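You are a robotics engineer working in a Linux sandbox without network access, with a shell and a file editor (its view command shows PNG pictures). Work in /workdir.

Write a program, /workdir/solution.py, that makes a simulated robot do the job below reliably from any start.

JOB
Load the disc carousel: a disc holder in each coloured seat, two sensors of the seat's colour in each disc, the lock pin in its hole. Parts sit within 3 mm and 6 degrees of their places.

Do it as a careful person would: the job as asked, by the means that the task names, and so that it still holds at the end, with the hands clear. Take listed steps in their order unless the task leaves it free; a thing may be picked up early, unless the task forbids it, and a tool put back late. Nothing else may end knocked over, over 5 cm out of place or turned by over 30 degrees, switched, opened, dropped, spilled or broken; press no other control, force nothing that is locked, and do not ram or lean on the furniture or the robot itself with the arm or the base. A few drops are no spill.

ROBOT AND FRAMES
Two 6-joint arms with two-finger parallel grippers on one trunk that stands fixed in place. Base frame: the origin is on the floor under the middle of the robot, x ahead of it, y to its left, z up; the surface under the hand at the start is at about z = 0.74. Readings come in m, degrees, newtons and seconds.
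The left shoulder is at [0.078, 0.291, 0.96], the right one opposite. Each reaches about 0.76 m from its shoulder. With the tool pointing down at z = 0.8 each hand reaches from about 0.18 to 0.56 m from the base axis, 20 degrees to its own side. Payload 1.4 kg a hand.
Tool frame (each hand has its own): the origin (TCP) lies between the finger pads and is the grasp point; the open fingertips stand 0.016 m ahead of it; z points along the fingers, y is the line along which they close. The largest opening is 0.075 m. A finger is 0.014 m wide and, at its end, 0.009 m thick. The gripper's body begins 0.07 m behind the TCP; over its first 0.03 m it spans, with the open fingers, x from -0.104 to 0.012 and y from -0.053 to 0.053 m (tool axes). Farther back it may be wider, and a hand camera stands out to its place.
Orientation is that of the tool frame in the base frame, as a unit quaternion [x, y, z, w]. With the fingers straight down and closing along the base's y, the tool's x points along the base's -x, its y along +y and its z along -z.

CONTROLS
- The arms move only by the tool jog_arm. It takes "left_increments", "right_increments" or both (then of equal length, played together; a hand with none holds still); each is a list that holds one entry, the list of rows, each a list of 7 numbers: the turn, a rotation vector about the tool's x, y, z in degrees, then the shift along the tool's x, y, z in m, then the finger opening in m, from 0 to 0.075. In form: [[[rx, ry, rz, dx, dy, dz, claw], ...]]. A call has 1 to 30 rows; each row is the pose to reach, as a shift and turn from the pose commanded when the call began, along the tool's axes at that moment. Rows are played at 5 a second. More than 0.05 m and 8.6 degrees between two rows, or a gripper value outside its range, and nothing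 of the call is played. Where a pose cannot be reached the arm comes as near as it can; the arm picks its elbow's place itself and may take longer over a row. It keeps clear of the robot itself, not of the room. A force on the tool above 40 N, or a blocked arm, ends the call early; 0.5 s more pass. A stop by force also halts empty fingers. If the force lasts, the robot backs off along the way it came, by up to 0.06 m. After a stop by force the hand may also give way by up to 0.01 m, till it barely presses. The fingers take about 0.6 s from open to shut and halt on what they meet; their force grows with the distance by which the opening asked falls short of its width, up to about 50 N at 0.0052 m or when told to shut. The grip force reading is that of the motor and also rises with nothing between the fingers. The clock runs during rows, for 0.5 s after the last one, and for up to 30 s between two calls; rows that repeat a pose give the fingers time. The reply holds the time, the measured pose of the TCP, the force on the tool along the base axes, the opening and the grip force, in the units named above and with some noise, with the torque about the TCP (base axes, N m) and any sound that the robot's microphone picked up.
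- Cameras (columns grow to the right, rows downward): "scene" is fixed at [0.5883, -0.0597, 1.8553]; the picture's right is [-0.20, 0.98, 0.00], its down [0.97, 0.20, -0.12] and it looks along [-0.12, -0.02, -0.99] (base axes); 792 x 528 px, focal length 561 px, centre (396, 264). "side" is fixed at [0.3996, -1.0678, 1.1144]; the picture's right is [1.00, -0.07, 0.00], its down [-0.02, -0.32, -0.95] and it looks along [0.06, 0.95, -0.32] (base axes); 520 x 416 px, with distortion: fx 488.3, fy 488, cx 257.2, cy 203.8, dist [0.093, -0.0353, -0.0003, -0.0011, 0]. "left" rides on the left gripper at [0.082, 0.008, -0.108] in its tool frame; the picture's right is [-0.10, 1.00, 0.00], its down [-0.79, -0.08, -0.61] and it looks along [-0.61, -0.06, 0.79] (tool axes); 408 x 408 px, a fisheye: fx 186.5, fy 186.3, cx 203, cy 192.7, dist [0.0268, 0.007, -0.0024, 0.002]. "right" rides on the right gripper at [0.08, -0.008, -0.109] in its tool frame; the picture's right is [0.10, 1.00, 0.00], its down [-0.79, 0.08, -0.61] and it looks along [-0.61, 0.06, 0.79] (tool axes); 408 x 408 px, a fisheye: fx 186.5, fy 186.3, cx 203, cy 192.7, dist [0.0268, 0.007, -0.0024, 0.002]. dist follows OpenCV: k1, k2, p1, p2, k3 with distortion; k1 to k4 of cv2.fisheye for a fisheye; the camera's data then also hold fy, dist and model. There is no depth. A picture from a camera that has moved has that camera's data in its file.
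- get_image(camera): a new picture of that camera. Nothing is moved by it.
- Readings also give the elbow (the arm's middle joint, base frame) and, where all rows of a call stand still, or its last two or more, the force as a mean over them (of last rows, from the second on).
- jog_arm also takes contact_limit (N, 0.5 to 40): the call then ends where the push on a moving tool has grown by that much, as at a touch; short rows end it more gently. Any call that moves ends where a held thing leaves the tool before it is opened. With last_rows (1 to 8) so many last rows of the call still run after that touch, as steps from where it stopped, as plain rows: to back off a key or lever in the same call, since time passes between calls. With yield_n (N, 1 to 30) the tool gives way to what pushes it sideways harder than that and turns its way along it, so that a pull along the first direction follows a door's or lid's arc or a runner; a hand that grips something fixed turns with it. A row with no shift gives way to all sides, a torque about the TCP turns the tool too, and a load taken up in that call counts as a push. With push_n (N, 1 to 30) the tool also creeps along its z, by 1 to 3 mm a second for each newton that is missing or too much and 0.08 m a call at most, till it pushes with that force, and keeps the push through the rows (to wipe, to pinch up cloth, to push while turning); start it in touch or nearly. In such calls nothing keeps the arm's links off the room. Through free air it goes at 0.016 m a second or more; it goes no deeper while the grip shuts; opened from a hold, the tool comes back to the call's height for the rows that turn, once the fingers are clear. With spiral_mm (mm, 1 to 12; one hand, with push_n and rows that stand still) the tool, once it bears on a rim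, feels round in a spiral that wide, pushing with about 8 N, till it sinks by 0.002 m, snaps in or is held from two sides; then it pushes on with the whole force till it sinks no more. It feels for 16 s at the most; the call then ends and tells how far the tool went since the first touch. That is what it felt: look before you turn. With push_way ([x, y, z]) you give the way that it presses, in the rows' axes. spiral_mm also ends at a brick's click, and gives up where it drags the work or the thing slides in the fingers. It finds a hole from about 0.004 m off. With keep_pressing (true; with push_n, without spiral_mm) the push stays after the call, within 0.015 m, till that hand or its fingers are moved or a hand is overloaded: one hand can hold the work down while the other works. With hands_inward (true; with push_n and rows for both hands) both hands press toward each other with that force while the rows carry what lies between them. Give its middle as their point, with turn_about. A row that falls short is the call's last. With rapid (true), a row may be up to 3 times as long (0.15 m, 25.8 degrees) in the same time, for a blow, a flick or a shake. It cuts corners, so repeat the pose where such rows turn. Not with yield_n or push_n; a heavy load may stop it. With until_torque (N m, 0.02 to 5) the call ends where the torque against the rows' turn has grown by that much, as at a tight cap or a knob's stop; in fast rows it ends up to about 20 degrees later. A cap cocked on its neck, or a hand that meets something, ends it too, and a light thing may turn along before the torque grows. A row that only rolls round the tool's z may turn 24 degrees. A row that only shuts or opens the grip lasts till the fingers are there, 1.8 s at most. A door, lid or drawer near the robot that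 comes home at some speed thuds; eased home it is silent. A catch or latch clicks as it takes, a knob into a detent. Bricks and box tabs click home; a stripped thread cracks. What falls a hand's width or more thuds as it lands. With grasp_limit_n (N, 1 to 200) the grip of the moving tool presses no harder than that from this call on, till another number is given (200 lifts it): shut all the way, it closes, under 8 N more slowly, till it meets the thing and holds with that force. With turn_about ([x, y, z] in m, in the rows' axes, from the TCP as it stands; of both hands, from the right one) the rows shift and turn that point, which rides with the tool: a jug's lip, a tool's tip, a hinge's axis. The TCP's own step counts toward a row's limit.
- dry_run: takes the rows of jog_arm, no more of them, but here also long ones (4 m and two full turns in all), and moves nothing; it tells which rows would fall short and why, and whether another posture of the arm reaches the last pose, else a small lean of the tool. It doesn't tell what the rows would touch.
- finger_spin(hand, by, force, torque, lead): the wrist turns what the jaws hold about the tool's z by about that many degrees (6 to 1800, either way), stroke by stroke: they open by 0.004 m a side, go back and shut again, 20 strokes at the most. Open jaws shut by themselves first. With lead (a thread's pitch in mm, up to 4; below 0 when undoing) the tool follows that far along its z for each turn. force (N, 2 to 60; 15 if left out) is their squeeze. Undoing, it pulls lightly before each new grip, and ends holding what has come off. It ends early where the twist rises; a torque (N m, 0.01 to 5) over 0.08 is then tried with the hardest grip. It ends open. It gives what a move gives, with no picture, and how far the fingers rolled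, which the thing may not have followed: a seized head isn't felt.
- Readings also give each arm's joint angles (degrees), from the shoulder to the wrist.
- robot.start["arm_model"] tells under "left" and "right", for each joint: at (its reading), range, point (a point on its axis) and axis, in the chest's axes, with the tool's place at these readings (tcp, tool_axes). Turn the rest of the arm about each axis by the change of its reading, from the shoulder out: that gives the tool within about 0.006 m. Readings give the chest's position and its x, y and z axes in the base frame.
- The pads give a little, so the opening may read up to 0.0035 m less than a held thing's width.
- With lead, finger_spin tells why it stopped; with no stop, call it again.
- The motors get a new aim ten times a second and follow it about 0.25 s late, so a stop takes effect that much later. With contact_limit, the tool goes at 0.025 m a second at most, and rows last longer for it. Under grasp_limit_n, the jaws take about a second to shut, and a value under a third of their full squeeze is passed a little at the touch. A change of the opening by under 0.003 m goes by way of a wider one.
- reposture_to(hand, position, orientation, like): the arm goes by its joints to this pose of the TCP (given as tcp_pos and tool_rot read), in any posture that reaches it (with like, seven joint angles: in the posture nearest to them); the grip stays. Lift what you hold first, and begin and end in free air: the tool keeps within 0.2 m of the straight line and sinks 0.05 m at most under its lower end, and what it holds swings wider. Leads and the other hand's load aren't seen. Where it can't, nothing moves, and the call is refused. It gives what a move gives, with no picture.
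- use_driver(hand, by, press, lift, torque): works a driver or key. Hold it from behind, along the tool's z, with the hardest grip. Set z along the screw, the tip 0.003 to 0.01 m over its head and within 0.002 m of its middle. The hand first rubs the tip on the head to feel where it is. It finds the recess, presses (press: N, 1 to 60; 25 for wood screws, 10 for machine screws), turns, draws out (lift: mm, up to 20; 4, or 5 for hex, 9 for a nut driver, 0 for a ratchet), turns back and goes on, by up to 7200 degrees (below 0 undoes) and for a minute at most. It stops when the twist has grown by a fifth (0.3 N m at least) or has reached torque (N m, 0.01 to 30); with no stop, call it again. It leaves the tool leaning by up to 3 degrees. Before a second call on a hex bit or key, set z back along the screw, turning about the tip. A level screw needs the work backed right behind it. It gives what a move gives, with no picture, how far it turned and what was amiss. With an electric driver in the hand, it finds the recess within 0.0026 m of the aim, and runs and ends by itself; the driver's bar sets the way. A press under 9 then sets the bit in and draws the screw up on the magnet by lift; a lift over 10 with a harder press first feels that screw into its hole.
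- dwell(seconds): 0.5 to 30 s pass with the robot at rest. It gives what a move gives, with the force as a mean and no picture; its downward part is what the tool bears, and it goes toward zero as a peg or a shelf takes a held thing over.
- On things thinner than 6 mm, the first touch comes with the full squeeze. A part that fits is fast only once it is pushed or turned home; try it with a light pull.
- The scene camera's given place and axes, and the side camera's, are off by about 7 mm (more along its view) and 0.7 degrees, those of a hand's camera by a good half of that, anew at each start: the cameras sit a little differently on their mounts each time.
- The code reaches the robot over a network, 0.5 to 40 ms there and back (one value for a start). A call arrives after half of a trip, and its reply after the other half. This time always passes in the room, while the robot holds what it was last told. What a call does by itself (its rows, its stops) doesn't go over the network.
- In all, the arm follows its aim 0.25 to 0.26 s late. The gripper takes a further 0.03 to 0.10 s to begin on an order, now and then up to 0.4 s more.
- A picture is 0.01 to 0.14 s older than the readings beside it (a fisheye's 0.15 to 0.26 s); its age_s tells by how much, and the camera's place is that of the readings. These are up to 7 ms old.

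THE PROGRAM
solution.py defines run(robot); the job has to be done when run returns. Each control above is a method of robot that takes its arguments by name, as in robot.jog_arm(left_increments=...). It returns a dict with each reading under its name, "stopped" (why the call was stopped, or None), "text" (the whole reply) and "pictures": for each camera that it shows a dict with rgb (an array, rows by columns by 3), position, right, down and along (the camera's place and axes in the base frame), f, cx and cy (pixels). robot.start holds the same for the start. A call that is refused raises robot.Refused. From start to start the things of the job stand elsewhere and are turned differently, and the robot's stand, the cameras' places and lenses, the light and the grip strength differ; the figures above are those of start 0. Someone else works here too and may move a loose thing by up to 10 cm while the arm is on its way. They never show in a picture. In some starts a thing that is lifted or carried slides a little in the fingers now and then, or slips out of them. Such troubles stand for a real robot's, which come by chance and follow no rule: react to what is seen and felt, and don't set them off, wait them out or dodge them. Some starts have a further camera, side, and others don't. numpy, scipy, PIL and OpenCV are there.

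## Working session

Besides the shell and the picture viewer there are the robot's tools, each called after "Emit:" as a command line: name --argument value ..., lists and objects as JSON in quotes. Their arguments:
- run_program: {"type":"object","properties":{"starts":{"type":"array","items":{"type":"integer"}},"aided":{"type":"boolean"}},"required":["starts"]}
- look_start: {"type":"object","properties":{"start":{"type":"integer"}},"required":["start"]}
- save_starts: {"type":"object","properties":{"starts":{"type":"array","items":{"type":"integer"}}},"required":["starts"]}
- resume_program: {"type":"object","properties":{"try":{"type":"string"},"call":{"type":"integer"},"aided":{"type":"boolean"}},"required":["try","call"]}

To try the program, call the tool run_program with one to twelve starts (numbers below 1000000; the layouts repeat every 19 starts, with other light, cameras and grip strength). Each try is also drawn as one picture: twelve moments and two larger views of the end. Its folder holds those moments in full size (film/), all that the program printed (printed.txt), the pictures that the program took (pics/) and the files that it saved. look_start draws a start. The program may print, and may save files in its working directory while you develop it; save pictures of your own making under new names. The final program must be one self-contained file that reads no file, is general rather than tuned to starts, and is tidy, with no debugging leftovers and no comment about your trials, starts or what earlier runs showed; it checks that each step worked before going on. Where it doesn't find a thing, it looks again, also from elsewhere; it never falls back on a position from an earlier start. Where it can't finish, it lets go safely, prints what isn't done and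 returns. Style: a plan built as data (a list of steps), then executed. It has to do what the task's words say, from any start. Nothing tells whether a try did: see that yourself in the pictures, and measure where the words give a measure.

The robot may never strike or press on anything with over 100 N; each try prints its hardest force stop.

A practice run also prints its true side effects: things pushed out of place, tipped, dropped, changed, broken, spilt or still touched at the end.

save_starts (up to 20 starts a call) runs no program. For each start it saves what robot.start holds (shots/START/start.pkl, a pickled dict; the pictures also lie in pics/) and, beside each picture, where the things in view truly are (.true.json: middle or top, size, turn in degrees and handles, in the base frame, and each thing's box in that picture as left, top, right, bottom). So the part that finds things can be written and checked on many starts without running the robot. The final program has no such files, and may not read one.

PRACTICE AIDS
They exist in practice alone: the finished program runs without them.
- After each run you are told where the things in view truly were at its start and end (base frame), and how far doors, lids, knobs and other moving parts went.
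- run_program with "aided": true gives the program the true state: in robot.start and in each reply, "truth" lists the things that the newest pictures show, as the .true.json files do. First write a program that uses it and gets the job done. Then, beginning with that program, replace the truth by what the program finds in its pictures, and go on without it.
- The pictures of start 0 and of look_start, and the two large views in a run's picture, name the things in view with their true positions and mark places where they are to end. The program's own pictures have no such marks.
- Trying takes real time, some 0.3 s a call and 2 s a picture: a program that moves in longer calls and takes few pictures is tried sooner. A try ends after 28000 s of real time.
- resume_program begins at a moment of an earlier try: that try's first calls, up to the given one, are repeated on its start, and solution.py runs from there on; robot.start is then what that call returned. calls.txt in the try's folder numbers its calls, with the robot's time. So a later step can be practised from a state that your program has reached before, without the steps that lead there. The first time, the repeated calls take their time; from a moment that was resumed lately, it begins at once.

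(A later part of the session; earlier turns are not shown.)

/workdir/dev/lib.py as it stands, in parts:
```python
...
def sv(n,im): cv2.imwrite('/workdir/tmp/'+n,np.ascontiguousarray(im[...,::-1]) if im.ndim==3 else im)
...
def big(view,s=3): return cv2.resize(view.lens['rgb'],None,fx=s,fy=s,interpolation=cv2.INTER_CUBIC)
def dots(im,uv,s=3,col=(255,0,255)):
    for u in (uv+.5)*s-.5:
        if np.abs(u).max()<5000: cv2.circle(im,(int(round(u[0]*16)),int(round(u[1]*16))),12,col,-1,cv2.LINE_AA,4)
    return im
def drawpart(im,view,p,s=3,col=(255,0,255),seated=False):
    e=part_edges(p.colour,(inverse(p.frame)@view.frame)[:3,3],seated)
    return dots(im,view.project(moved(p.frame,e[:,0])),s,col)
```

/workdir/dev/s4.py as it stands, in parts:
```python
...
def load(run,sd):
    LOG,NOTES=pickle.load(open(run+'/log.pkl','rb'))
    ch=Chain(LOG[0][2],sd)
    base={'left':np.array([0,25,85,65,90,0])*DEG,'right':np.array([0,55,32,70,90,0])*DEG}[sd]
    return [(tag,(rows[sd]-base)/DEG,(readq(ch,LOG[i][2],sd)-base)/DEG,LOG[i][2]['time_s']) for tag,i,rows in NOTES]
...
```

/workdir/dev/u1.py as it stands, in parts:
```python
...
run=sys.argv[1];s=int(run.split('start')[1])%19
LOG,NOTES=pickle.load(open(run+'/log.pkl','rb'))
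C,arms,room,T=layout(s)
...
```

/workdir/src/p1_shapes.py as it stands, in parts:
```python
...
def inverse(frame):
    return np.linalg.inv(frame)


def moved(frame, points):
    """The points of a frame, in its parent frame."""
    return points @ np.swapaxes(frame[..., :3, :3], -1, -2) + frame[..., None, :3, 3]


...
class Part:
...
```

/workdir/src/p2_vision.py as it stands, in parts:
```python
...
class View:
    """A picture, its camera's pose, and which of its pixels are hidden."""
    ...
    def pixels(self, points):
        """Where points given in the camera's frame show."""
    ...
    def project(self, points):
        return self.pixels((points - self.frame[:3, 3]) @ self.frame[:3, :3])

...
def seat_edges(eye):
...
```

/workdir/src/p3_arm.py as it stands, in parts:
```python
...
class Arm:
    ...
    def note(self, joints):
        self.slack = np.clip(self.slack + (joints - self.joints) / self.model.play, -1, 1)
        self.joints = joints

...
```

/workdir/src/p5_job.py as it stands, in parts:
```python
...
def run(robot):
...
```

```bash
cd /workdir; ls runs/011_start2; sed -n 1,400p runs/011_start2/log.txt | cut -c1-170 | grep -v "line z" | head -150
```

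```text
calls.txt
film
film.png
log.pkl
log.txt
pics
printed.txt
solution.py
   5   look l True 410 1.0 tip moved [13.4 0.8 0.4] q [40, 32, 70, 78, 89, 0]
   7   look l True 354 1.0 tip moved [1.8 2.3 -1.2] q [48, 46, 54, 76, 93, 60]
   9   look l True 413 0.99 tip moved [-1.2 -2.1 -0.1] q [40, 32, 81, 37, 88, -1]
  11   look l True 318 0.98 tip moved [2.3 1.4 0.4] q [33, 39, 67, 72, 84, -68]
  13   look l True 310 0.98 tip moved [1.1 -1.0 1.1] q [11, 52, 45, 81, 74, -87]
  15   look l True 455 1.0 tip moved [0.3 0.3 0.4] q [-9, 14, 95, 71, 88, -3]
  18   look r True 369 1.0 tip moved [11.1 -10.6 9.7] q [36, 26, 79, 75, 90, 1]
  20   look r True 348 1.0 tip moved [-1.0 4.7 -1.6] q [47, 38, 71, 66, 95, 65]
  22   look r True 410 0.99 tip moved [-1.4 -0.7 -3.2] q [39, 25, 92, 28, 91, 2]
  24   look r True 300 1.0 tip moved [0.9 0.1 0.6] q [32, 32, 80, 62, 86, -63]
  26   look r True 284 0.99 tip moved [-0.3 -0.2 -0.3] q [9, 44, 59, 71, 75, -83]
  28   look r True 400 1.01 tip moved [1.8 -1.0 0.6] q [-16, 15, 95, 66, 91, -1]
  29 STEP disc holder in the purple seat loose [('ora', 0.92), ('pur', 0.93), ('red', 0.89), ('blu', 0.92), ('blu', 0.88), ('pur', 0.75), ('gre', 0.86), ('red', 0.92), ('
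  29  TAKE left black [4.1 423.0 0.0] tilt 20 w [58.0]
  31   look l False 0 0.0 tip moved [-0.0 0.1 -0.4] q [-14, 31, 104, 37, 108, 66]
  31     refit black 113 0.93 [-0.0 0.0 0.0][0.0 0.0 0.0] at [3.3 425.3 0.0] 113.5
  33   look l False 0 0.0 tip moved [-0.0 -0.0 -0.3] q [-14, 35, 106, 31, 108, 67]
  33     refit black 59 0.5 [-3.3 1.1 0.0][0.0 0.0 3.9] at [3.6 421.9 0.0] 117.5
  34   settle True 1 [-0.3 2.7 -0.4] -> [-1.1 0.1 -2.2] [-0.3 -0.6  0. ]
  35   settle True 0 [0.7 0.2 0.3] -> [0.7 0.2 0.3] [-0.  -0.5 -0. ]
  36   grip [0.0 56.6] 52.8
  37   look l False 0 0.0 tip moved [0.2 -0.3 -0.2] q [-13, 38, 106, 30, 108, 72]
  37     refit black 68 0.83 [1.5 -1.1 0.0][0.0 0.0 -5.1] at [3.9 423.7 0.0] 112.3
  38   held off [1.5 -0.8 1.1][0.1 0.1 -5.0]
  38  PUT [92.0 0.0 46.6]
  40   look l True 177 0.76 tip moved [0.4 -1.5 2.3] q [35, 69, 30, 61, 91, 8]
  40     refit black 64 0.78 [0.1 -0.2 -0.1][-0.0 0.1 0.9] at [89.0 -3.2 69.1] 0.6
  42   look l True 137 0.67 tip moved [-1.7 0.8 -2.7] q [35, 68, 37, 56, 91, 7]
  42     refit black 59 0.72 [0.1 0.2 -0.1][0.1 -0.0 0.3] at [88.3 0.6 49.9] 0.1
  50   settle False 8 [-3.7 0.6 -4.6] -> [-2.4 2.2 -3.7] [ 0.1  0.5 -0. ]
  52   look l True 134 0.68 tip moved [0.9 1.1 -0.4] q [35, 67, 39, 54, 91, 7]
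  52     refit black 56 0.69 [0.1 0.0 -0.1][0.1 0.0 0.2] at [90.7 2.5 49.5] 0.1
  54   look l True 120 0.61 tip moved [1.3 -0.3 -0.0] q [35, 67, 39, 55, 91, 7]
  54     refit black 57 0.7 [0.1 -0.0 -0.1][0.1 -0.0 -0.0] at [90.7 2.6 49.5] 0.1
  62   settle False 8 [-1.3 2.6 -5.0] -> [-2.4 2.4 -3.8] [ 0.6  0.7 -0.1]
  64   look l True 128 0.64 tip moved [-1.2 0.5 0.0] q [35, 66, 40, 53, 91, 7]
  64     refit black 55 0.68 [0.0 0.0 -0.0][0.1 -0.0 0.0] at [89.8 1.6 49.6] -0.0
  66   look l True 129 0.63 tip moved [0.9 -0.0 -1.2] q [35, 66, 40, 54, 91, 7]
  66     refit black 57 0.7 [-0.1 -0.1 -0.0][0.1 -0.0 -0.2] at [87.5 2.4 49.6] -0.2
  74   settle False 8 [-4.5 2.4 -4.9] -> [-3.3 2.4 -4.0] [0.3 0.8 0. ]
  76   look l True 133 0.67 tip moved [-0.7 0.2 1.2] q [35, 66, 40, 53, 91, 7]
  76     refit black 56 0.68 [0.0 0.0 -0.0][0.0 -0.0 0.2] at [90.0 1.4 49.4] 0.5
  78   look l True 137 0.65 tip moved [0.0 -0.1 -0.8] q [35, 66, 40, 55, 91, 7]
  78     refit black 56 0.68 [0.0 -0.0 -0.0][0.0 -0.0 -0.0] at [87.4 2.8 51.2] 0.0
  86   settle False 8 [-4.6 2.8 -3.3] -> [0.5 -0.2 -0.9] [-0.3  0.3  0.3]
  88   look l True 114 0.59 tip moved [-0.5 0.2 -0.0] q [35, 67, 40, 52, 91, 6]
  88     refit black 56 0.68 [0.1 -0.2 -0.0][0.1 -0.0 0.3] at [93.5 0.2 46.5] 0.2
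  90   grip [65.0 65.3] 0.0
  92   look l True 183 0.67 tip moved [0.6 -0.1 0.6] q [34, 67, 33, 60, 91, 6]
  92     refit black 71 0.78 [-4.3 2.4 0.0][0.0 0.0 -2.2] at [89.3 2.5 46.6] -2.0
  92   placed off [-2.7 2.5 0.0][0.0 0.0 -2.0]
  92 STEP disc holder in the red seat loose 15
  92  TAKE left black [44.0 199.0 0.0] tilt 0 w [58.0]
  94   look l True 113 0.81 tip moved [0.5 1.8 0.5] q [13, 52, 68, 60, 88, 24]
  94     refit black 115 0.93 [0.0 -0.0 0.0][0.0 0.0 0.0] at [45.1 198.9 0.0] 11.6
  96   look l True 63 0.54 tip moved [-0.8 -1.7 0.6] q [14, 55, 71, 54, 88, 24]
  96     refit black 73 0.59 [-0.9 0.4 0.0][0.0 0.0 0.0] at [44.1 199.1 0.0] 11.7
  97   settle True 1 [-0.6 -1.8 1.1] -> [-0.4 -0.7 0.2] [-0.4 -0.4 -0.4]
 100   settle True 2 [2.2 0.1 0.3] -> [0.9 0.4 -0.4] [-0.  -0.2  0.1]
 101   grip [0.0 56.9] 53.2
 102   look l False 60 0.59 tip moved [0.6 0.1 -0.6] q [14, 57, 71, 52, 89, 23]
 102     refit black 90 0.86 [1.5 0.4 0.0][0.0 0.0 -0.3] at [45.5 199.8 0.0] 11.4
 103   held off [0.2 0.1 1.0][-0.0 0.2 -0.1]
 103  PUT [28.4 87.5 46.6]
 105   look l True 191 1.01 tip moved [-0.5 -0.4 0.5] q [25, 47, 73, 60, 88, 95]
 105     refit black 81 0.78 [0.2 0.1 -0.1][0.0 -0.1 0.1] at [28.0 87.1 68.8] 72.3
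 107   look l True 171 0.98 tip moved [0.9 -0.3 0.3] q [25, 48, 74, 57, 88, 95]
 107     refit black 83 0.8 [0.1 -0.0 -0.1][0.0 -0.1 -0.1] at [29.0 88.0 53.9] 71.6
 109   settle True 2 [0.6 0.5 -0.6] -> [0.3 -0.2 -1.6] [0.4 0.  0.2]
 111   look l True 151 0.97 tip moved [0.7 -0.4 -0.9] q [24, 48, 76, 55, 88, 95]
 111     refit black 78 0.74 [-0.3 -0.3 -0.0][-0.0 0.0 0.5] at [29.4 87.0 45.6] 72.6
 113   grip [65.0 64.8] 0.1
 115   look l True 206 0.82 tip moved [-0.3 0.3 -0.7] q [24, 46, 73, 61, 87, 95]
 115     refit black 80 0.79 [-0.7 1.1 0.0][0.0 0.0 0.2] at [28.1 86.6 46.6] 72.8
 115   placed off [-0.9 0.0 0.0][0.0 0.0 0.8]
 115 STEP disc holder in the yellow seat loose 14
 115  TAKE left black [-74.8 245.6 0.0] tilt 0 w [54.0]
 117   look l True 197 0.89 tip moved [1.1 1.6 1.2] q [11, 27, 111, 42, 89, 15]
 117     refit black 118 0.94 [-0.0 -0.0 0.0][0.0 0.0 0.0] at [-76.4 245.6 0.0] -84.5
 119   look l True 113 0.77 tip moved [-0.1 -1.1 -0.0] q [11, 31, 114, 35, 88, 15]
 119     refit black 107 0.83 [0.6 0.6 0.0][0.0 0.0 0.1] at [-75.8 245.1 0.0] -84.4
 119   settle True 0 [-0.8 -0.6 0.2] -> [-0.8 -0.6 0.2] [ 0.   0.2 -0.3]
 120   settle True 0 [-0.0 -0.3 0.8] -> [-0.0 -0.3 0.8] [-0.4 -0.   0.2]
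 121   grip [0.0 53.5] 53.1
 122   look l True 85 0.78 tip moved [-1.0 -0.2 -0.7] q [11, 34, 115, 31, 88, 15]
 122     refit black 59 0.73 [0.1 -0.3 0.0][0.0 0.0 -0.0] at [-76.1 245.0 0.0] -84.4
 123   held off [-0.3 1.3 0.8][0.3 0.2 -0.2]
 123  PUT [-74.4 54.1 46.6]
 125   look l True 211 0.97 tip moved [0.3 2.3 -0.4] q [48, 35, 92, 52, 89, -79]
 125     refit black 57 0.7 [0.0 0.2 -0.3][-0.1 -0.0 0.1] at [-74.5 56.7 72.2] 144.3
 127   look l True 187 0.89 tip moved [0.6 -0.1 0.8] q [48, 37, 93, 49, 88, -79]
 127     refit black 62 0.78 [0.2 0.2 -0.3][-0.1 -0.1 -0.1] at [-75.3 54.8 55.2] 144.2
 130   settle True 3 [-0.9 0.7 0.7] -> [-0.3 -0.5 -1.4] [-0.3  0.2 -0.4]
 132   look l True 159 0.86 tip moved [0.4 0.1 -0.9] q [48, 37, 94, 47, 88, -79]
 132     refit black 59 0.72 [-0.2 -0.0 -0.2][-0.1 -0.0 0.1] at [-74.7 55.1 45.0] 144.2
 134   grip [61.0 61.6] 0.1
 136   look l True 223 0.82 tip moved [-0.5 0.1 -1.4] q [48, 34, 92, 54, 89, -80]
 136     refit black 98 0.92 [0.2 -0.6 0.0][0.0 0.0 0.6] at [-74.5 55.7 46.6] 144.8
 136   placed off [1.0 -1.3 0.0][0.0 0.0 0.8]
 136 STEP disc holder in the green seat loose 13
 136  TAKE left black [174.4 225.1 0.0] tilt -10 w [58.0]
 138   look l False 0 0.0 tip moved [0.4 0.6 1.3] q [17, 72, 31, 73, 98, -106]
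 138     refit black 124 0.93 [0.0 0.0 0.0][0.0 0.0 -0.0] at [176.3 222.3 0.0] 74.5
 140   look l False 0 0.0 tip moved [0.5 -0.1 -0.1] q [18, 74, 35, 68, 99, -105]
 140     refit black 40 0.3 [-1.4 0.2 0.0][0.0 0.0 5.9] at [175.8 221.0 0.0] 80.4
 148   settle False 8 [-1.0 1.5 0.3] -> [-7.7 3.8 -12.9] [ 0.5  1.  -0.2]
 157   settle False 8 [-3.6 0.6 -0.4] -> [-2.0 0.5 -2.4] [-0.1  0.2 -0.1]
 158   grip [0.0 56.3] 52.9
 159   look l False 0 0.0 tip moved [1.1 -0.1 0.1] q [17, 83, 22, 74, 99, -99]
 159     refit black 35 0.3 [-1.0 -0.6 0.0][0.0 0.0 2.7] at [176.2 219.9 0.0] 83.1
 160   held off [-1.3 -2.6 4.6][-0.2 -0.2 3.0]
 160  PUT [-74.4 -54.1 46.6]
 162   look l False 24 0.23 tip moved [0.7 -0.8 1.0] q [44, 66, 39, 79, 79, 60]
 162     refit black 32 0.28 [-0.8 0.0 -0.0][-0.0 -0.1 -0.0] at [-71.9 -53.7 71.6] -143.9
 164   look l False 53 0.66 tip moved [-0.2 0.1 -0.7] q [44, 66, 43, 75, 79, 60]
 164     refit black 38 0.33 [-0.1 0.0 0.0][-0.0 -0.0 0.0] at [-76.1 -52.8 51.2] -144.2
 167   settle True 3 [-1.6 1.3 -3.3] -> [-0.2 -0.2 -1.0] [0.1 0.  0.3]
 169   look l False 49 0.78 tip moved [0.6 -0.4 0.6] q [44, 66, 43, 74, 78, 60]
 169     refit black 40 0.35 [-0.1 0.3 0.0][-0.0 -0.0 -0.7] at [-74.2 -55.2 49.5] -144.5
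 171   look l False 54 0.78 tip moved [0.3 -0.2 0.5] q [44, 66, 43, 75, 79, 61]
 171     refit black 38 0.33 [0.1 -0.5 0.0][-0.0 -0.1 1.2] at [-75.9 -51.2 51.7] -142.8
 174   settle True 3 [-1.5 2.9 -2.8] -> [-0.2 0.1 0.4] [ 0.2 -0.5  0.3]
 176   look l False 58 0.84 tip moved [0.7 -0.6 -0.4] q [44, 67, 42, 75, 78, 59]
 176     refit black 38 0.33 [-0.1 0.2 -0.1][-0.0 -0.1 -0.3] at [-73.4 -56.5 49.9] -144.4
 178   look l False 25 0.33 tip moved [-0.1 0.2 0.3] q [44, 66, 43, 75, 79, 60]
 178     refit black 41 0.36 [0.1 0.0 -0.0][-0.0 -0.0 -0.2] at [-75.4 -52.2 50.1] -143.9
 186   settle False 8 [-1.0 1.8 -4.4] -> [0.1 -0.2 -0.2] [ 0.1 -0.5 -0.5]
 188   look l False 57 0.77 tip moved [0.2 -0.2 0.2] q [44, 66, 44, 73, 78, 60]
 188     refit black 39 0.34 [-0.2 0.1 0.0][-0.0 -0.0 -0.1] at [-74.3 -55.4 49.7] -143.7
 190   look l False 53 0.72 tip moved [0.1 -0.0 -0.1] q [44, 66, 43, 76, 79, 60]
 190     refit black 38 0.33 [0.4 -0.9 -0.0][-0.0 -0.1 2.0] at [-76.3 -50.1 51.0] -142.0
 192   settle True 2 [-1.9 4.0 -3.5] -> [-0.0 0.2 -0.5] [-0.1 -0.3  0.3]
 194   look l False 55 0.72 tip moved [0.1 -0.1 -0.3] q [44, 67, 41, 75, 79, 58]
 194     refit black 39 0.35 [-0.2 0.7 -0.0][0.0 -0.0 -1.5] at [-73.9 -54.5 50.6] -145.3
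 196   look l False 45 0.73 tip moved [0.3 0.2 0.0] q [44, 66, 43, 75, 79, 60]
 196     refit black 39 0.35 [-0.4 0.1 0.0][-0.0 -0.0 -0.4] at [-77.0 -51.3 50.7] -144.2
 204   settle False 8 [-2.6 2.7 -3.8] -> [-1.9 2.0 -2.5] [ 0.3  0.5 -0.1]
 206   look l False 52 0.71 tip moved [0.4 -0.4 -0.3] q [44, 66, 43, 74, 79, 60]
 206     refit black 41 0.36 [0.1 0.1 -0.0][-0.0 -0.0 -0.3] at [-73.6 -55.6 50.5] -144.0
 208   look l False 53 0.77 tip moved [-0.0 0.0 0.0] q [44, 66, 44, 75, 79, 61]
 208     refit black 38 0.34 [-0.1 -0.2 0.0][-0.0 -0.0 0.4] at [-76.5 -50.7 50.4] -143.4
 210   settle True 2 [-2.1 3.3 -4.1] -> [0.2 0.3 -0.3] [ 0.2 -0.2  0.3]
 212   look l False 49 0.8 tip moved [0.4 -0.1 0.0] q [44, 66, 44, 74, 78, 60]
 212     refit black 36 0.32 [0.1 0.3 0.0][0.0 0.0 -0.8] at [-75.0 -56.5 50.7] -144.8
 215   grip [65.0 65.5] 0.1
 217   look l False 59 0.4 tip moved [0.5 -0.4 1.2] q [44, 64, 37, 82, 79, 61]
 217     refit black 47 0.42 [0.8 -0.1 0.0][0.0 0.0 -2.9] at [-75.7 -56.8 46.6] -147.6
 217   placed off [2.7 1.5 0.0][0.0 0.0 -3.6]
 217 STEP disc holder in the blue seat loose 12
 217  TAKE left black [176.4 85.2 0.0] tilt 38 w [58.0]
```

View /workdir/runs/011_start2/film.png

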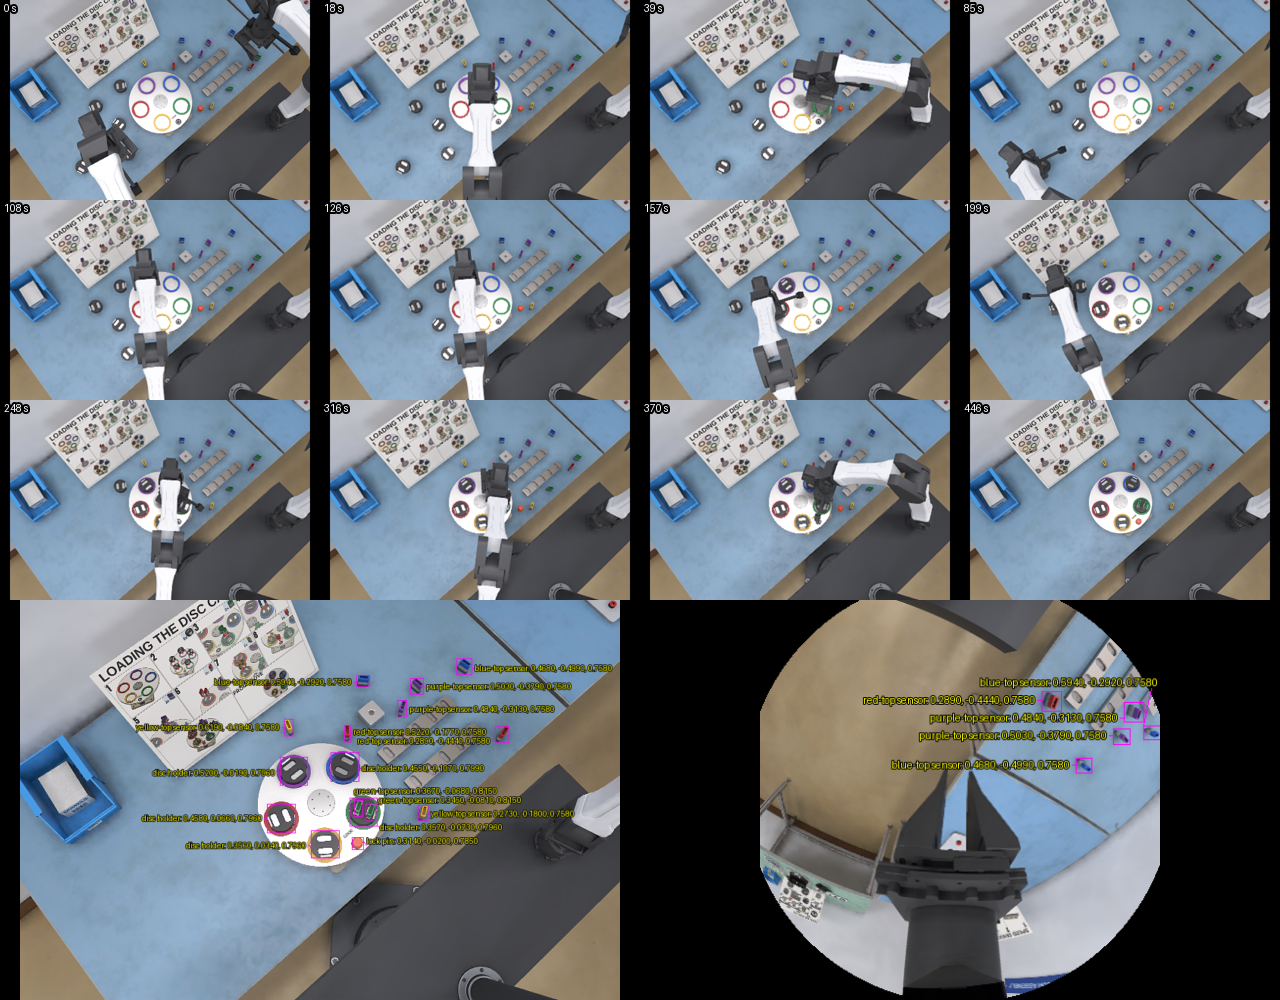

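```bash
cd /workdir; grep -v "line z" runs/011_start2/log.txt | cut -c1-150 | awk 'NR>150' | awk '$1<236 || $1>305' | head -120; grep -n "TAKE\|TROUBLE\|grip\|TEXT" runs/011_start1/log.txt | tail -22
```

```text
 219   look l True 66 0.68 tip moved [-0.4 0.9 -2.2] q [17, 72, 32, 54, 57, -55]
 219     refit black 70 0.61 [-0.2 -0.2 0.0][0.0 0.0 0.5] at [177.3 84.9 0.0] -124.6
 221   look l False 28 0.62 tip moved [0.4 0.4 -0.1] q [17, 78, 28, 53, 56, -58]
 221     refit black 53 0.58 [-1.8 0.2 0.0][0.0 0.0 -6.5] at [178.5 86.3 0.0] -131.0
 229   settle False 8 [-4.3 -0.1 -3.6] -> [-26.8 9.7 -18.6] [0.  0.2 0.1]
 306   grip [65.0 64.8] 0.0
 308   look l True 74 0.51 tip moved [-0.4 0.7 -0.5] q [47, 46, 76, 21, 96, 9]
 308     refit black 20 0.34 [3.4 -0.5 0.0][0.0 0.0 5.9] at [30.3 -92.1 46.6] -66.1
 308   placed off [5.0 0.4 0.0][0.0 0.0 5.9]
 308 STEP green sensor in the inner slot loose 11
 309  TAKE right green [-127.9 -480.5 0.0] tilt 0 w [11.0]
 311   look r False 0 0.0 tip moved [-0.4 1.4 -1.0] q [-50, 14, 126, 36, 89, 104]
 311     refit green 54 0.93 [-0.0 -0.0 0.0][0.0 0.0 -0.2] at [-128.7 -480.6 0.0] 115.9
 313   look r False 0 0.0 tip moved [-0.9 1.0 -0.8] q [-50, 19, 129, 29, 90, 104]
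 313     refit green 48 0.83 [-1.0 -0.6 0.0][0.0 0.0 2.0] at [-127.7 -481.2 0.0] 117.8
 315   settle True 2 [-2.5 1.4 -1.7] -> [-0.9 0.7 -1.4] [-0.3  0.   0.1]
 316   settle True 0 [0.1 0.9 -0.7] -> [0.1 0.9 -0.7] [ 0.1 -0.  -0. ]
 317   grip [0.0 9.3] 52.5
 318   look r False 0 0.0 tip moved [-0.9 1.1 -0.5] q [-50, 23, 130, 24, 89, 103]
 318     refit green 10 0.56 [0.4 0.7 0.0][0.0 0.0 0.4] at [-128.6 -481.2 0.0] 118.3
 319   held off [-1.4 1.0 1.3][0.1 0.0 0.7]
 319  PUT [-64.7 -49.9 57.6]
 321   look r True 170 0.96 tip moved [0.4 1.0 0.6] q [32, 26, 100, 50, 89, 90]
 321     refit green 13 0.68 [0.0 -0.1 -0.0][-0.0 0.0 0.0] at [-64.1 -47.9 88.1] -147.7
 321     refit black 72 0.84 [2.3 -0.1 0.0][0.0 0.0 -1.3] at [-77.7 -58.0 46.6] -149.0
 323   look r True 147 0.92 tip moved [-1.5 -0.1 -1.0] q [32, 27, 103, 46, 90, 92]
 323     refit green 12 0.63 [0.0 0.0 -0.0][-0.0 0.0 -0.0] at [-67.1 -51.7 68.8] -149.2
 323     refit black 49 0.63 [0.5 0.1 0.0][0.0 0.0 -0.9] at [-78.1 -58.4 46.6] -149.8
 331   settle False 8 [-0.3 0.2 -1.8] -> [0.0 -0.2 -1.8] [-0.4  0.1  0.2]
 333   look r True 147 0.91 tip moved [-0.3 -0.1 -0.7] q [32, 28, 105, 43, 89, 93]
 333     refit green 10 0.53 [-0.1 0.0 -0.0][-0.0 -0.0 0.1] at [-63.8 -48.2 57.4] -150.2
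 333     refit black 61 0.82 [-2.2 -0.3 0.0][0.0 0.0 -2.0] at [-76.3 -57.0 46.6] -151.8
 335   grip [18.0 18.0] 0.0
 337   look r True 163 0.99 tip moved [-0.0 0.7 -0.2] q [32, 24, 101, 50, 89, 93]
 337     refit green 10 0.77 [-0.2 0.4 0.0][0.0 0.0 -0.2] at [-63.4 -48.4 57.6] -150.5
 337   placed off [-2.4 -1.5 0.0][0.0 0.0 1.4]
 337 STEP green sensor in the outer slot loose 10
 337  TAKE right green [-151.4 -276.1 0.0] tilt 0 w [11.0]
 339   look r False 5 0.45 tip moved [0.4 -0.1 0.4] q [7, 6, 136, 34, 90, -26]
 339     refit green 48 0.83 [0.0 -0.0 0.0][0.0 0.0 -0.3] at [-154.7 -276.5 0.0] 129.3
 341   look r False 0 0.0 tip moved [-0.3 0.4 -0.3] q [8, 10, 141, 26, 90, -31]
 341     refit green 49 0.84 [-2.2 -1.4 0.0][0.0 0.0 0.6] at [-152.2 -277.3 0.0] 129.9
 343   settle True 2 [-2.7 2.0 -0.3] -> [-0.0 0.1 1.5] [ 0.4 -0.7  0.2]
 346   settle True 2 [-2.0 -0.3 -0.0] -> [-0.7 -0.6 -0.1] [-0.3  0.2 -0.1]
 347   grip [0.0 9.0] 53.8
 348   look r False 0 0.0 tip moved [0.1 0.1 -0.0] q [8, 15, 142, 20, 91, -32]
 348     refit green 12 0.63 [-0.5 0.1 0.0][0.0 0.0 -0.2] at [-152.0 -277.8 0.0] 129.7
 349   held off [-0.7 -0.5 0.1][-0.3 -0.2 -0.1]
 349  PUT [-87.8 -63.1 57.6]
 351   look r True 171 0.98 tip moved [-0.2 0.6 0.5] q [32, 20, 108, 48, 89, 94]
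 351     refit green 15 0.79 [-0.1 0.0 -0.0][0.0 -0.0 0.2] at [-88.2 -62.5 87.5] 28.0
 351     refit black 56 0.93 [-0.8 -0.8 0.0][0.0 0.0 1.6] at [-76.0 -55.9 46.6] -150.2
 353   look r True 145 0.93 tip moved [-1.0 -0.5 -1.1] q [32, 22, 109, 45, 89, 92]
 353     refit green 17 0.89 [-0.1 -0.0 -0.0][0.0 -0.0 0.1] at [-88.3 -62.5 69.4] 29.8
 353     refit black 31 0.76 [-0.2 -0.2 0.0][0.0 0.0 1.1] at [-75.9 -55.6 46.6] -149.1
 356   settle True 3 [-1.2 -0.2 -1.2] -> [0.4 0.2 -1.4] [ 0.5 -0.1  0.2]
 358   look r True 139 0.89 tip moved [-0.2 0.2 -0.7] q [32, 24, 111, 41, 89, 91]
 358     refit green 17 0.89 [0.0 -0.1 0.0][-0.0 0.0 0.0] at [-86.6 -61.5 55.2] 30.8
 358     refit black 25 0.71 [-0.9 -0.7 0.0][0.0 0.0 -2.1] at [-75.4 -54.6 46.6] -151.2
 360   grip [18.0 18.0] 0.1
 362   look r True 150 0.94 tip moved [0.3 1.2 -0.1] q [32, 21, 107, 49, 89, 91]
 362     refit green 9 1.0 [1.2 0.6 0.0][0.0 0.0 0.2] at [-85.9 -60.3 57.6] 31.0
 362   placed off [1.0 0.0 0.0][0.0 0.0 2.2]
 362 STEP lock pin in its hole loose 9
 363  TAKE left orange [-131.6 -113.8 0.0] tilt 0 w [22.0]
 366   look l True 81 0.98 tip moved [1.4 -1.7 0.9] q [67, 58, 50, 70, 87, -85]
 366     refit orange 45 0.7 [0.0 0.0 0.0][0.0 0.0 0.0] at [-131.8 -112.0 0.0] 0.0
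 368   look l True 63 0.95 tip moved [0.4 1.7 0.2] q [66, 58, 56, 64, 88, -85]
 368     refit orange 42 0.66 [0.2 -0.1 0.0][0.0 0.0 0.0] at [-131.6 -112.2 0.0] 0.0
 370   settle True 2 [0.7 1.6 1.0] -> [0.1 1.0 -2.0] [-0.2 -0.2  0.2]
 371   settle True 0 [-0.4 -0.4 -0.5] -> [-0.4 -0.4 -0.5] [-0.2 -0.3 -0.2]
 372   grip [0.0 20.7] 53.2
 373   look l False 39 0.85 tip moved [-0.6 0.2 -1.8] q [67, 60, 59, 60, 88, -85]
 373     refit orange 11 0.42 [-0.7 0.7 0.0][0.0 0.0 0.0] at [-132.3 -111.4 0.0] 0.0
 374   held off [0.0 1.4 2.3][0.2 0.3 0.2]
 374  PUT [-116.0 0.0 24.0]
 376   look l True 125 0.9 tip moved [2.8 1.6 0.5] q [58, 33, 91, 55, 88, -94]
 376     refit orange 14 0.54 [-1.1 -1.6 0.1][0.1 -0.1 -0.0] at [-116.3 -0.8 67.8] -0.1
 378   look l True 108 0.89 tip moved [-0.8 -0.2 -1.2] q [58, 34, 93, 51, 88, -94]
 378     refit orange 14 0.54 [-0.0 -0.1 0.0][0.0 -0.0 0.0] at [-117.7 -2.1 51.1] -0.4
 384   settle True 6 [-1.7 -2.1 -0.9] -> [0.1 0.4 -1.6] [-0.2  0.4  0.2]
 386   look l True 79 0.87 tip moved [-0.7 0.0 -0.9] q [58, 37, 95, 45, 88, -94]
 386     refit orange 14 0.54 [-0.2 -0.2 0.0][0.0 -0.0 0.0] at [-115.7 0.6 21.6] 0.4
 388   grip [29.0 28.8] 0.1
 390   look l True 123 1.0 tip moved [0.0 -0.4 0.1] q [57, 34, 93, 52, 88, -94]
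 390     refit orange 41 0.64 [0.4 0.6 0.0][0.0 0.0 0.0] at [-115.3 1.1 24.0] 0.4
 390   placed off [0.7 1.1 0.0][0.0 0.0 0.4]
14:  29  TAKE left black [163.8 137.7 0.0] tilt 0 w [58.0]
23:  42   grip [0.0 56.9] 55.3
38:  60   grip [65.0 64.6] 0.0
44:  62  TAKE left black [38.0 412.4 0.0] tilt 0 w [58.0]
53:  74   grip [0.0 57.2] 55.8
68:  87   grip [65.0 65.2] 0.1
74:  89  TAKE left black [-93.7 288.9 0.0] tilt 0 w [58.0]
83:  99   grip [0.0 57.0] 55.2
105: 120   grip [65.0 65.1] 0.0
111: 122  TAKE left black [-158.7 154.4 0.0] tilt 0 w [58.0]
120: 144   grip [0.0 0.2] 42.2
121: 144 TROUBLE the fingers missed the part
123: 145  TAKE right black [-160.5 155.3 0.0] tilt 0 w [58.0]
132: 168   grip [0.0 0.1] 41.9
133: 168 TROUBLE the fingers missed the part
135: 168  TAKE right black [-161.5 154.6 0.0] tilt 0 w [58.0]
144: 190   grip [0.0 0.0] 40.3
145: 190 TROUBLE the fingers missed the part
147: 190  TAKE right black [-159.6 155.7 0.0] tilt 0 w [58.0]
156: 213   grip [0.0 0.0] 42.0
157: 213 TROUBLE the fingers missed the part
```

```bash
cd /workdir; export OMP_NUM_THREADS=1 OPENBLAS_NUM_THREADS=1
cat >> dev/lib.py <<'E'
def loadrun(run):
    if not run.startswith('runs'): run=glob.glob('/workdir/runs/'+run.replace('_','_start'))[0]
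    LOG,NOTES=pickle.load(open(run+'/log.pkl','rb'))
    V={}
    for k,i,sd,d in NOTES:
        if k=='look':
            pic=dict(LOG[i-1][2]['pictures'][sd]);pic['rgb']=cv2.imdecode(pic['rgb'],1)
            v=View(pic,d['frame']);v.hidden=np.unpackbits(d['hidden']).reshape(v.hidden.shape);v.note=d;v.side=sd;v.refits=[];v.truth=LOG[i-1][2].get('truth');V[i-1]=v
        if k=='refit' and i-1 in V: V[i-1].refits.append((sd,d))
    return LOG,NOTES,V
def crop(v,s=4,half=60,rings=True,centre=None):
    im=big(v,s);raw=im.copy()
    if rings: dots(im,v.project(seat_edges(v.frame[:3,3])[:,0]),s,(0,255,255))
    for col,d in v.refits: drawpart(im,v,Part(col,d['frame']),s)
    for c in cv2.findContours(cv2.resize(v.hidden,None,fx=s,fy=s,interpolation=cv2.INTER_NEAREST),cv2.RETR_LIST,cv2.CHAIN_APPROX_NONE)[0]: cv2.polylines(im,[c],True,(0,255,0),1)
    c=v.pixels(moved(inverse(v.note['mount']),np.array([[0,0,0.025]])))[0] if centre is None else np.array(centre)
    x,y=(np.clip(c,half,408-half)*s).astype(int)
    return [a[y-half*s:y+half*s,x-half*s:x+half*s] for a in (raw,im)]
E
cat > dev/v.py <<'E'
from lib import *
# v.py RUN scale half idx...
LOG,NOTES,V=loadrun(sys.argv[1]);s,half=int(sys.argv[2]),int(sys.argv[3])
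ims=[]
for i in map(int,sys.argv[4:]):
    a,b=crop(V[i],s,half);b=b.copy();cv2.putText(b,str(i),(3,14),0,0.5,(255,255,0),1);ims.append(b)
n=min(len(ims),max(1,1600//(2*half*s)));ims+=[ims[0]*0]*(-len(ims)%n)
sv('a.png',np.vstack([np.hstack(ims[i:i+n]) for i in range(0,len(ims),n)]))
E
python3 dev/v.py 011_2 3 85 33 37 42 140 159 164
```

```text
(no output)
```

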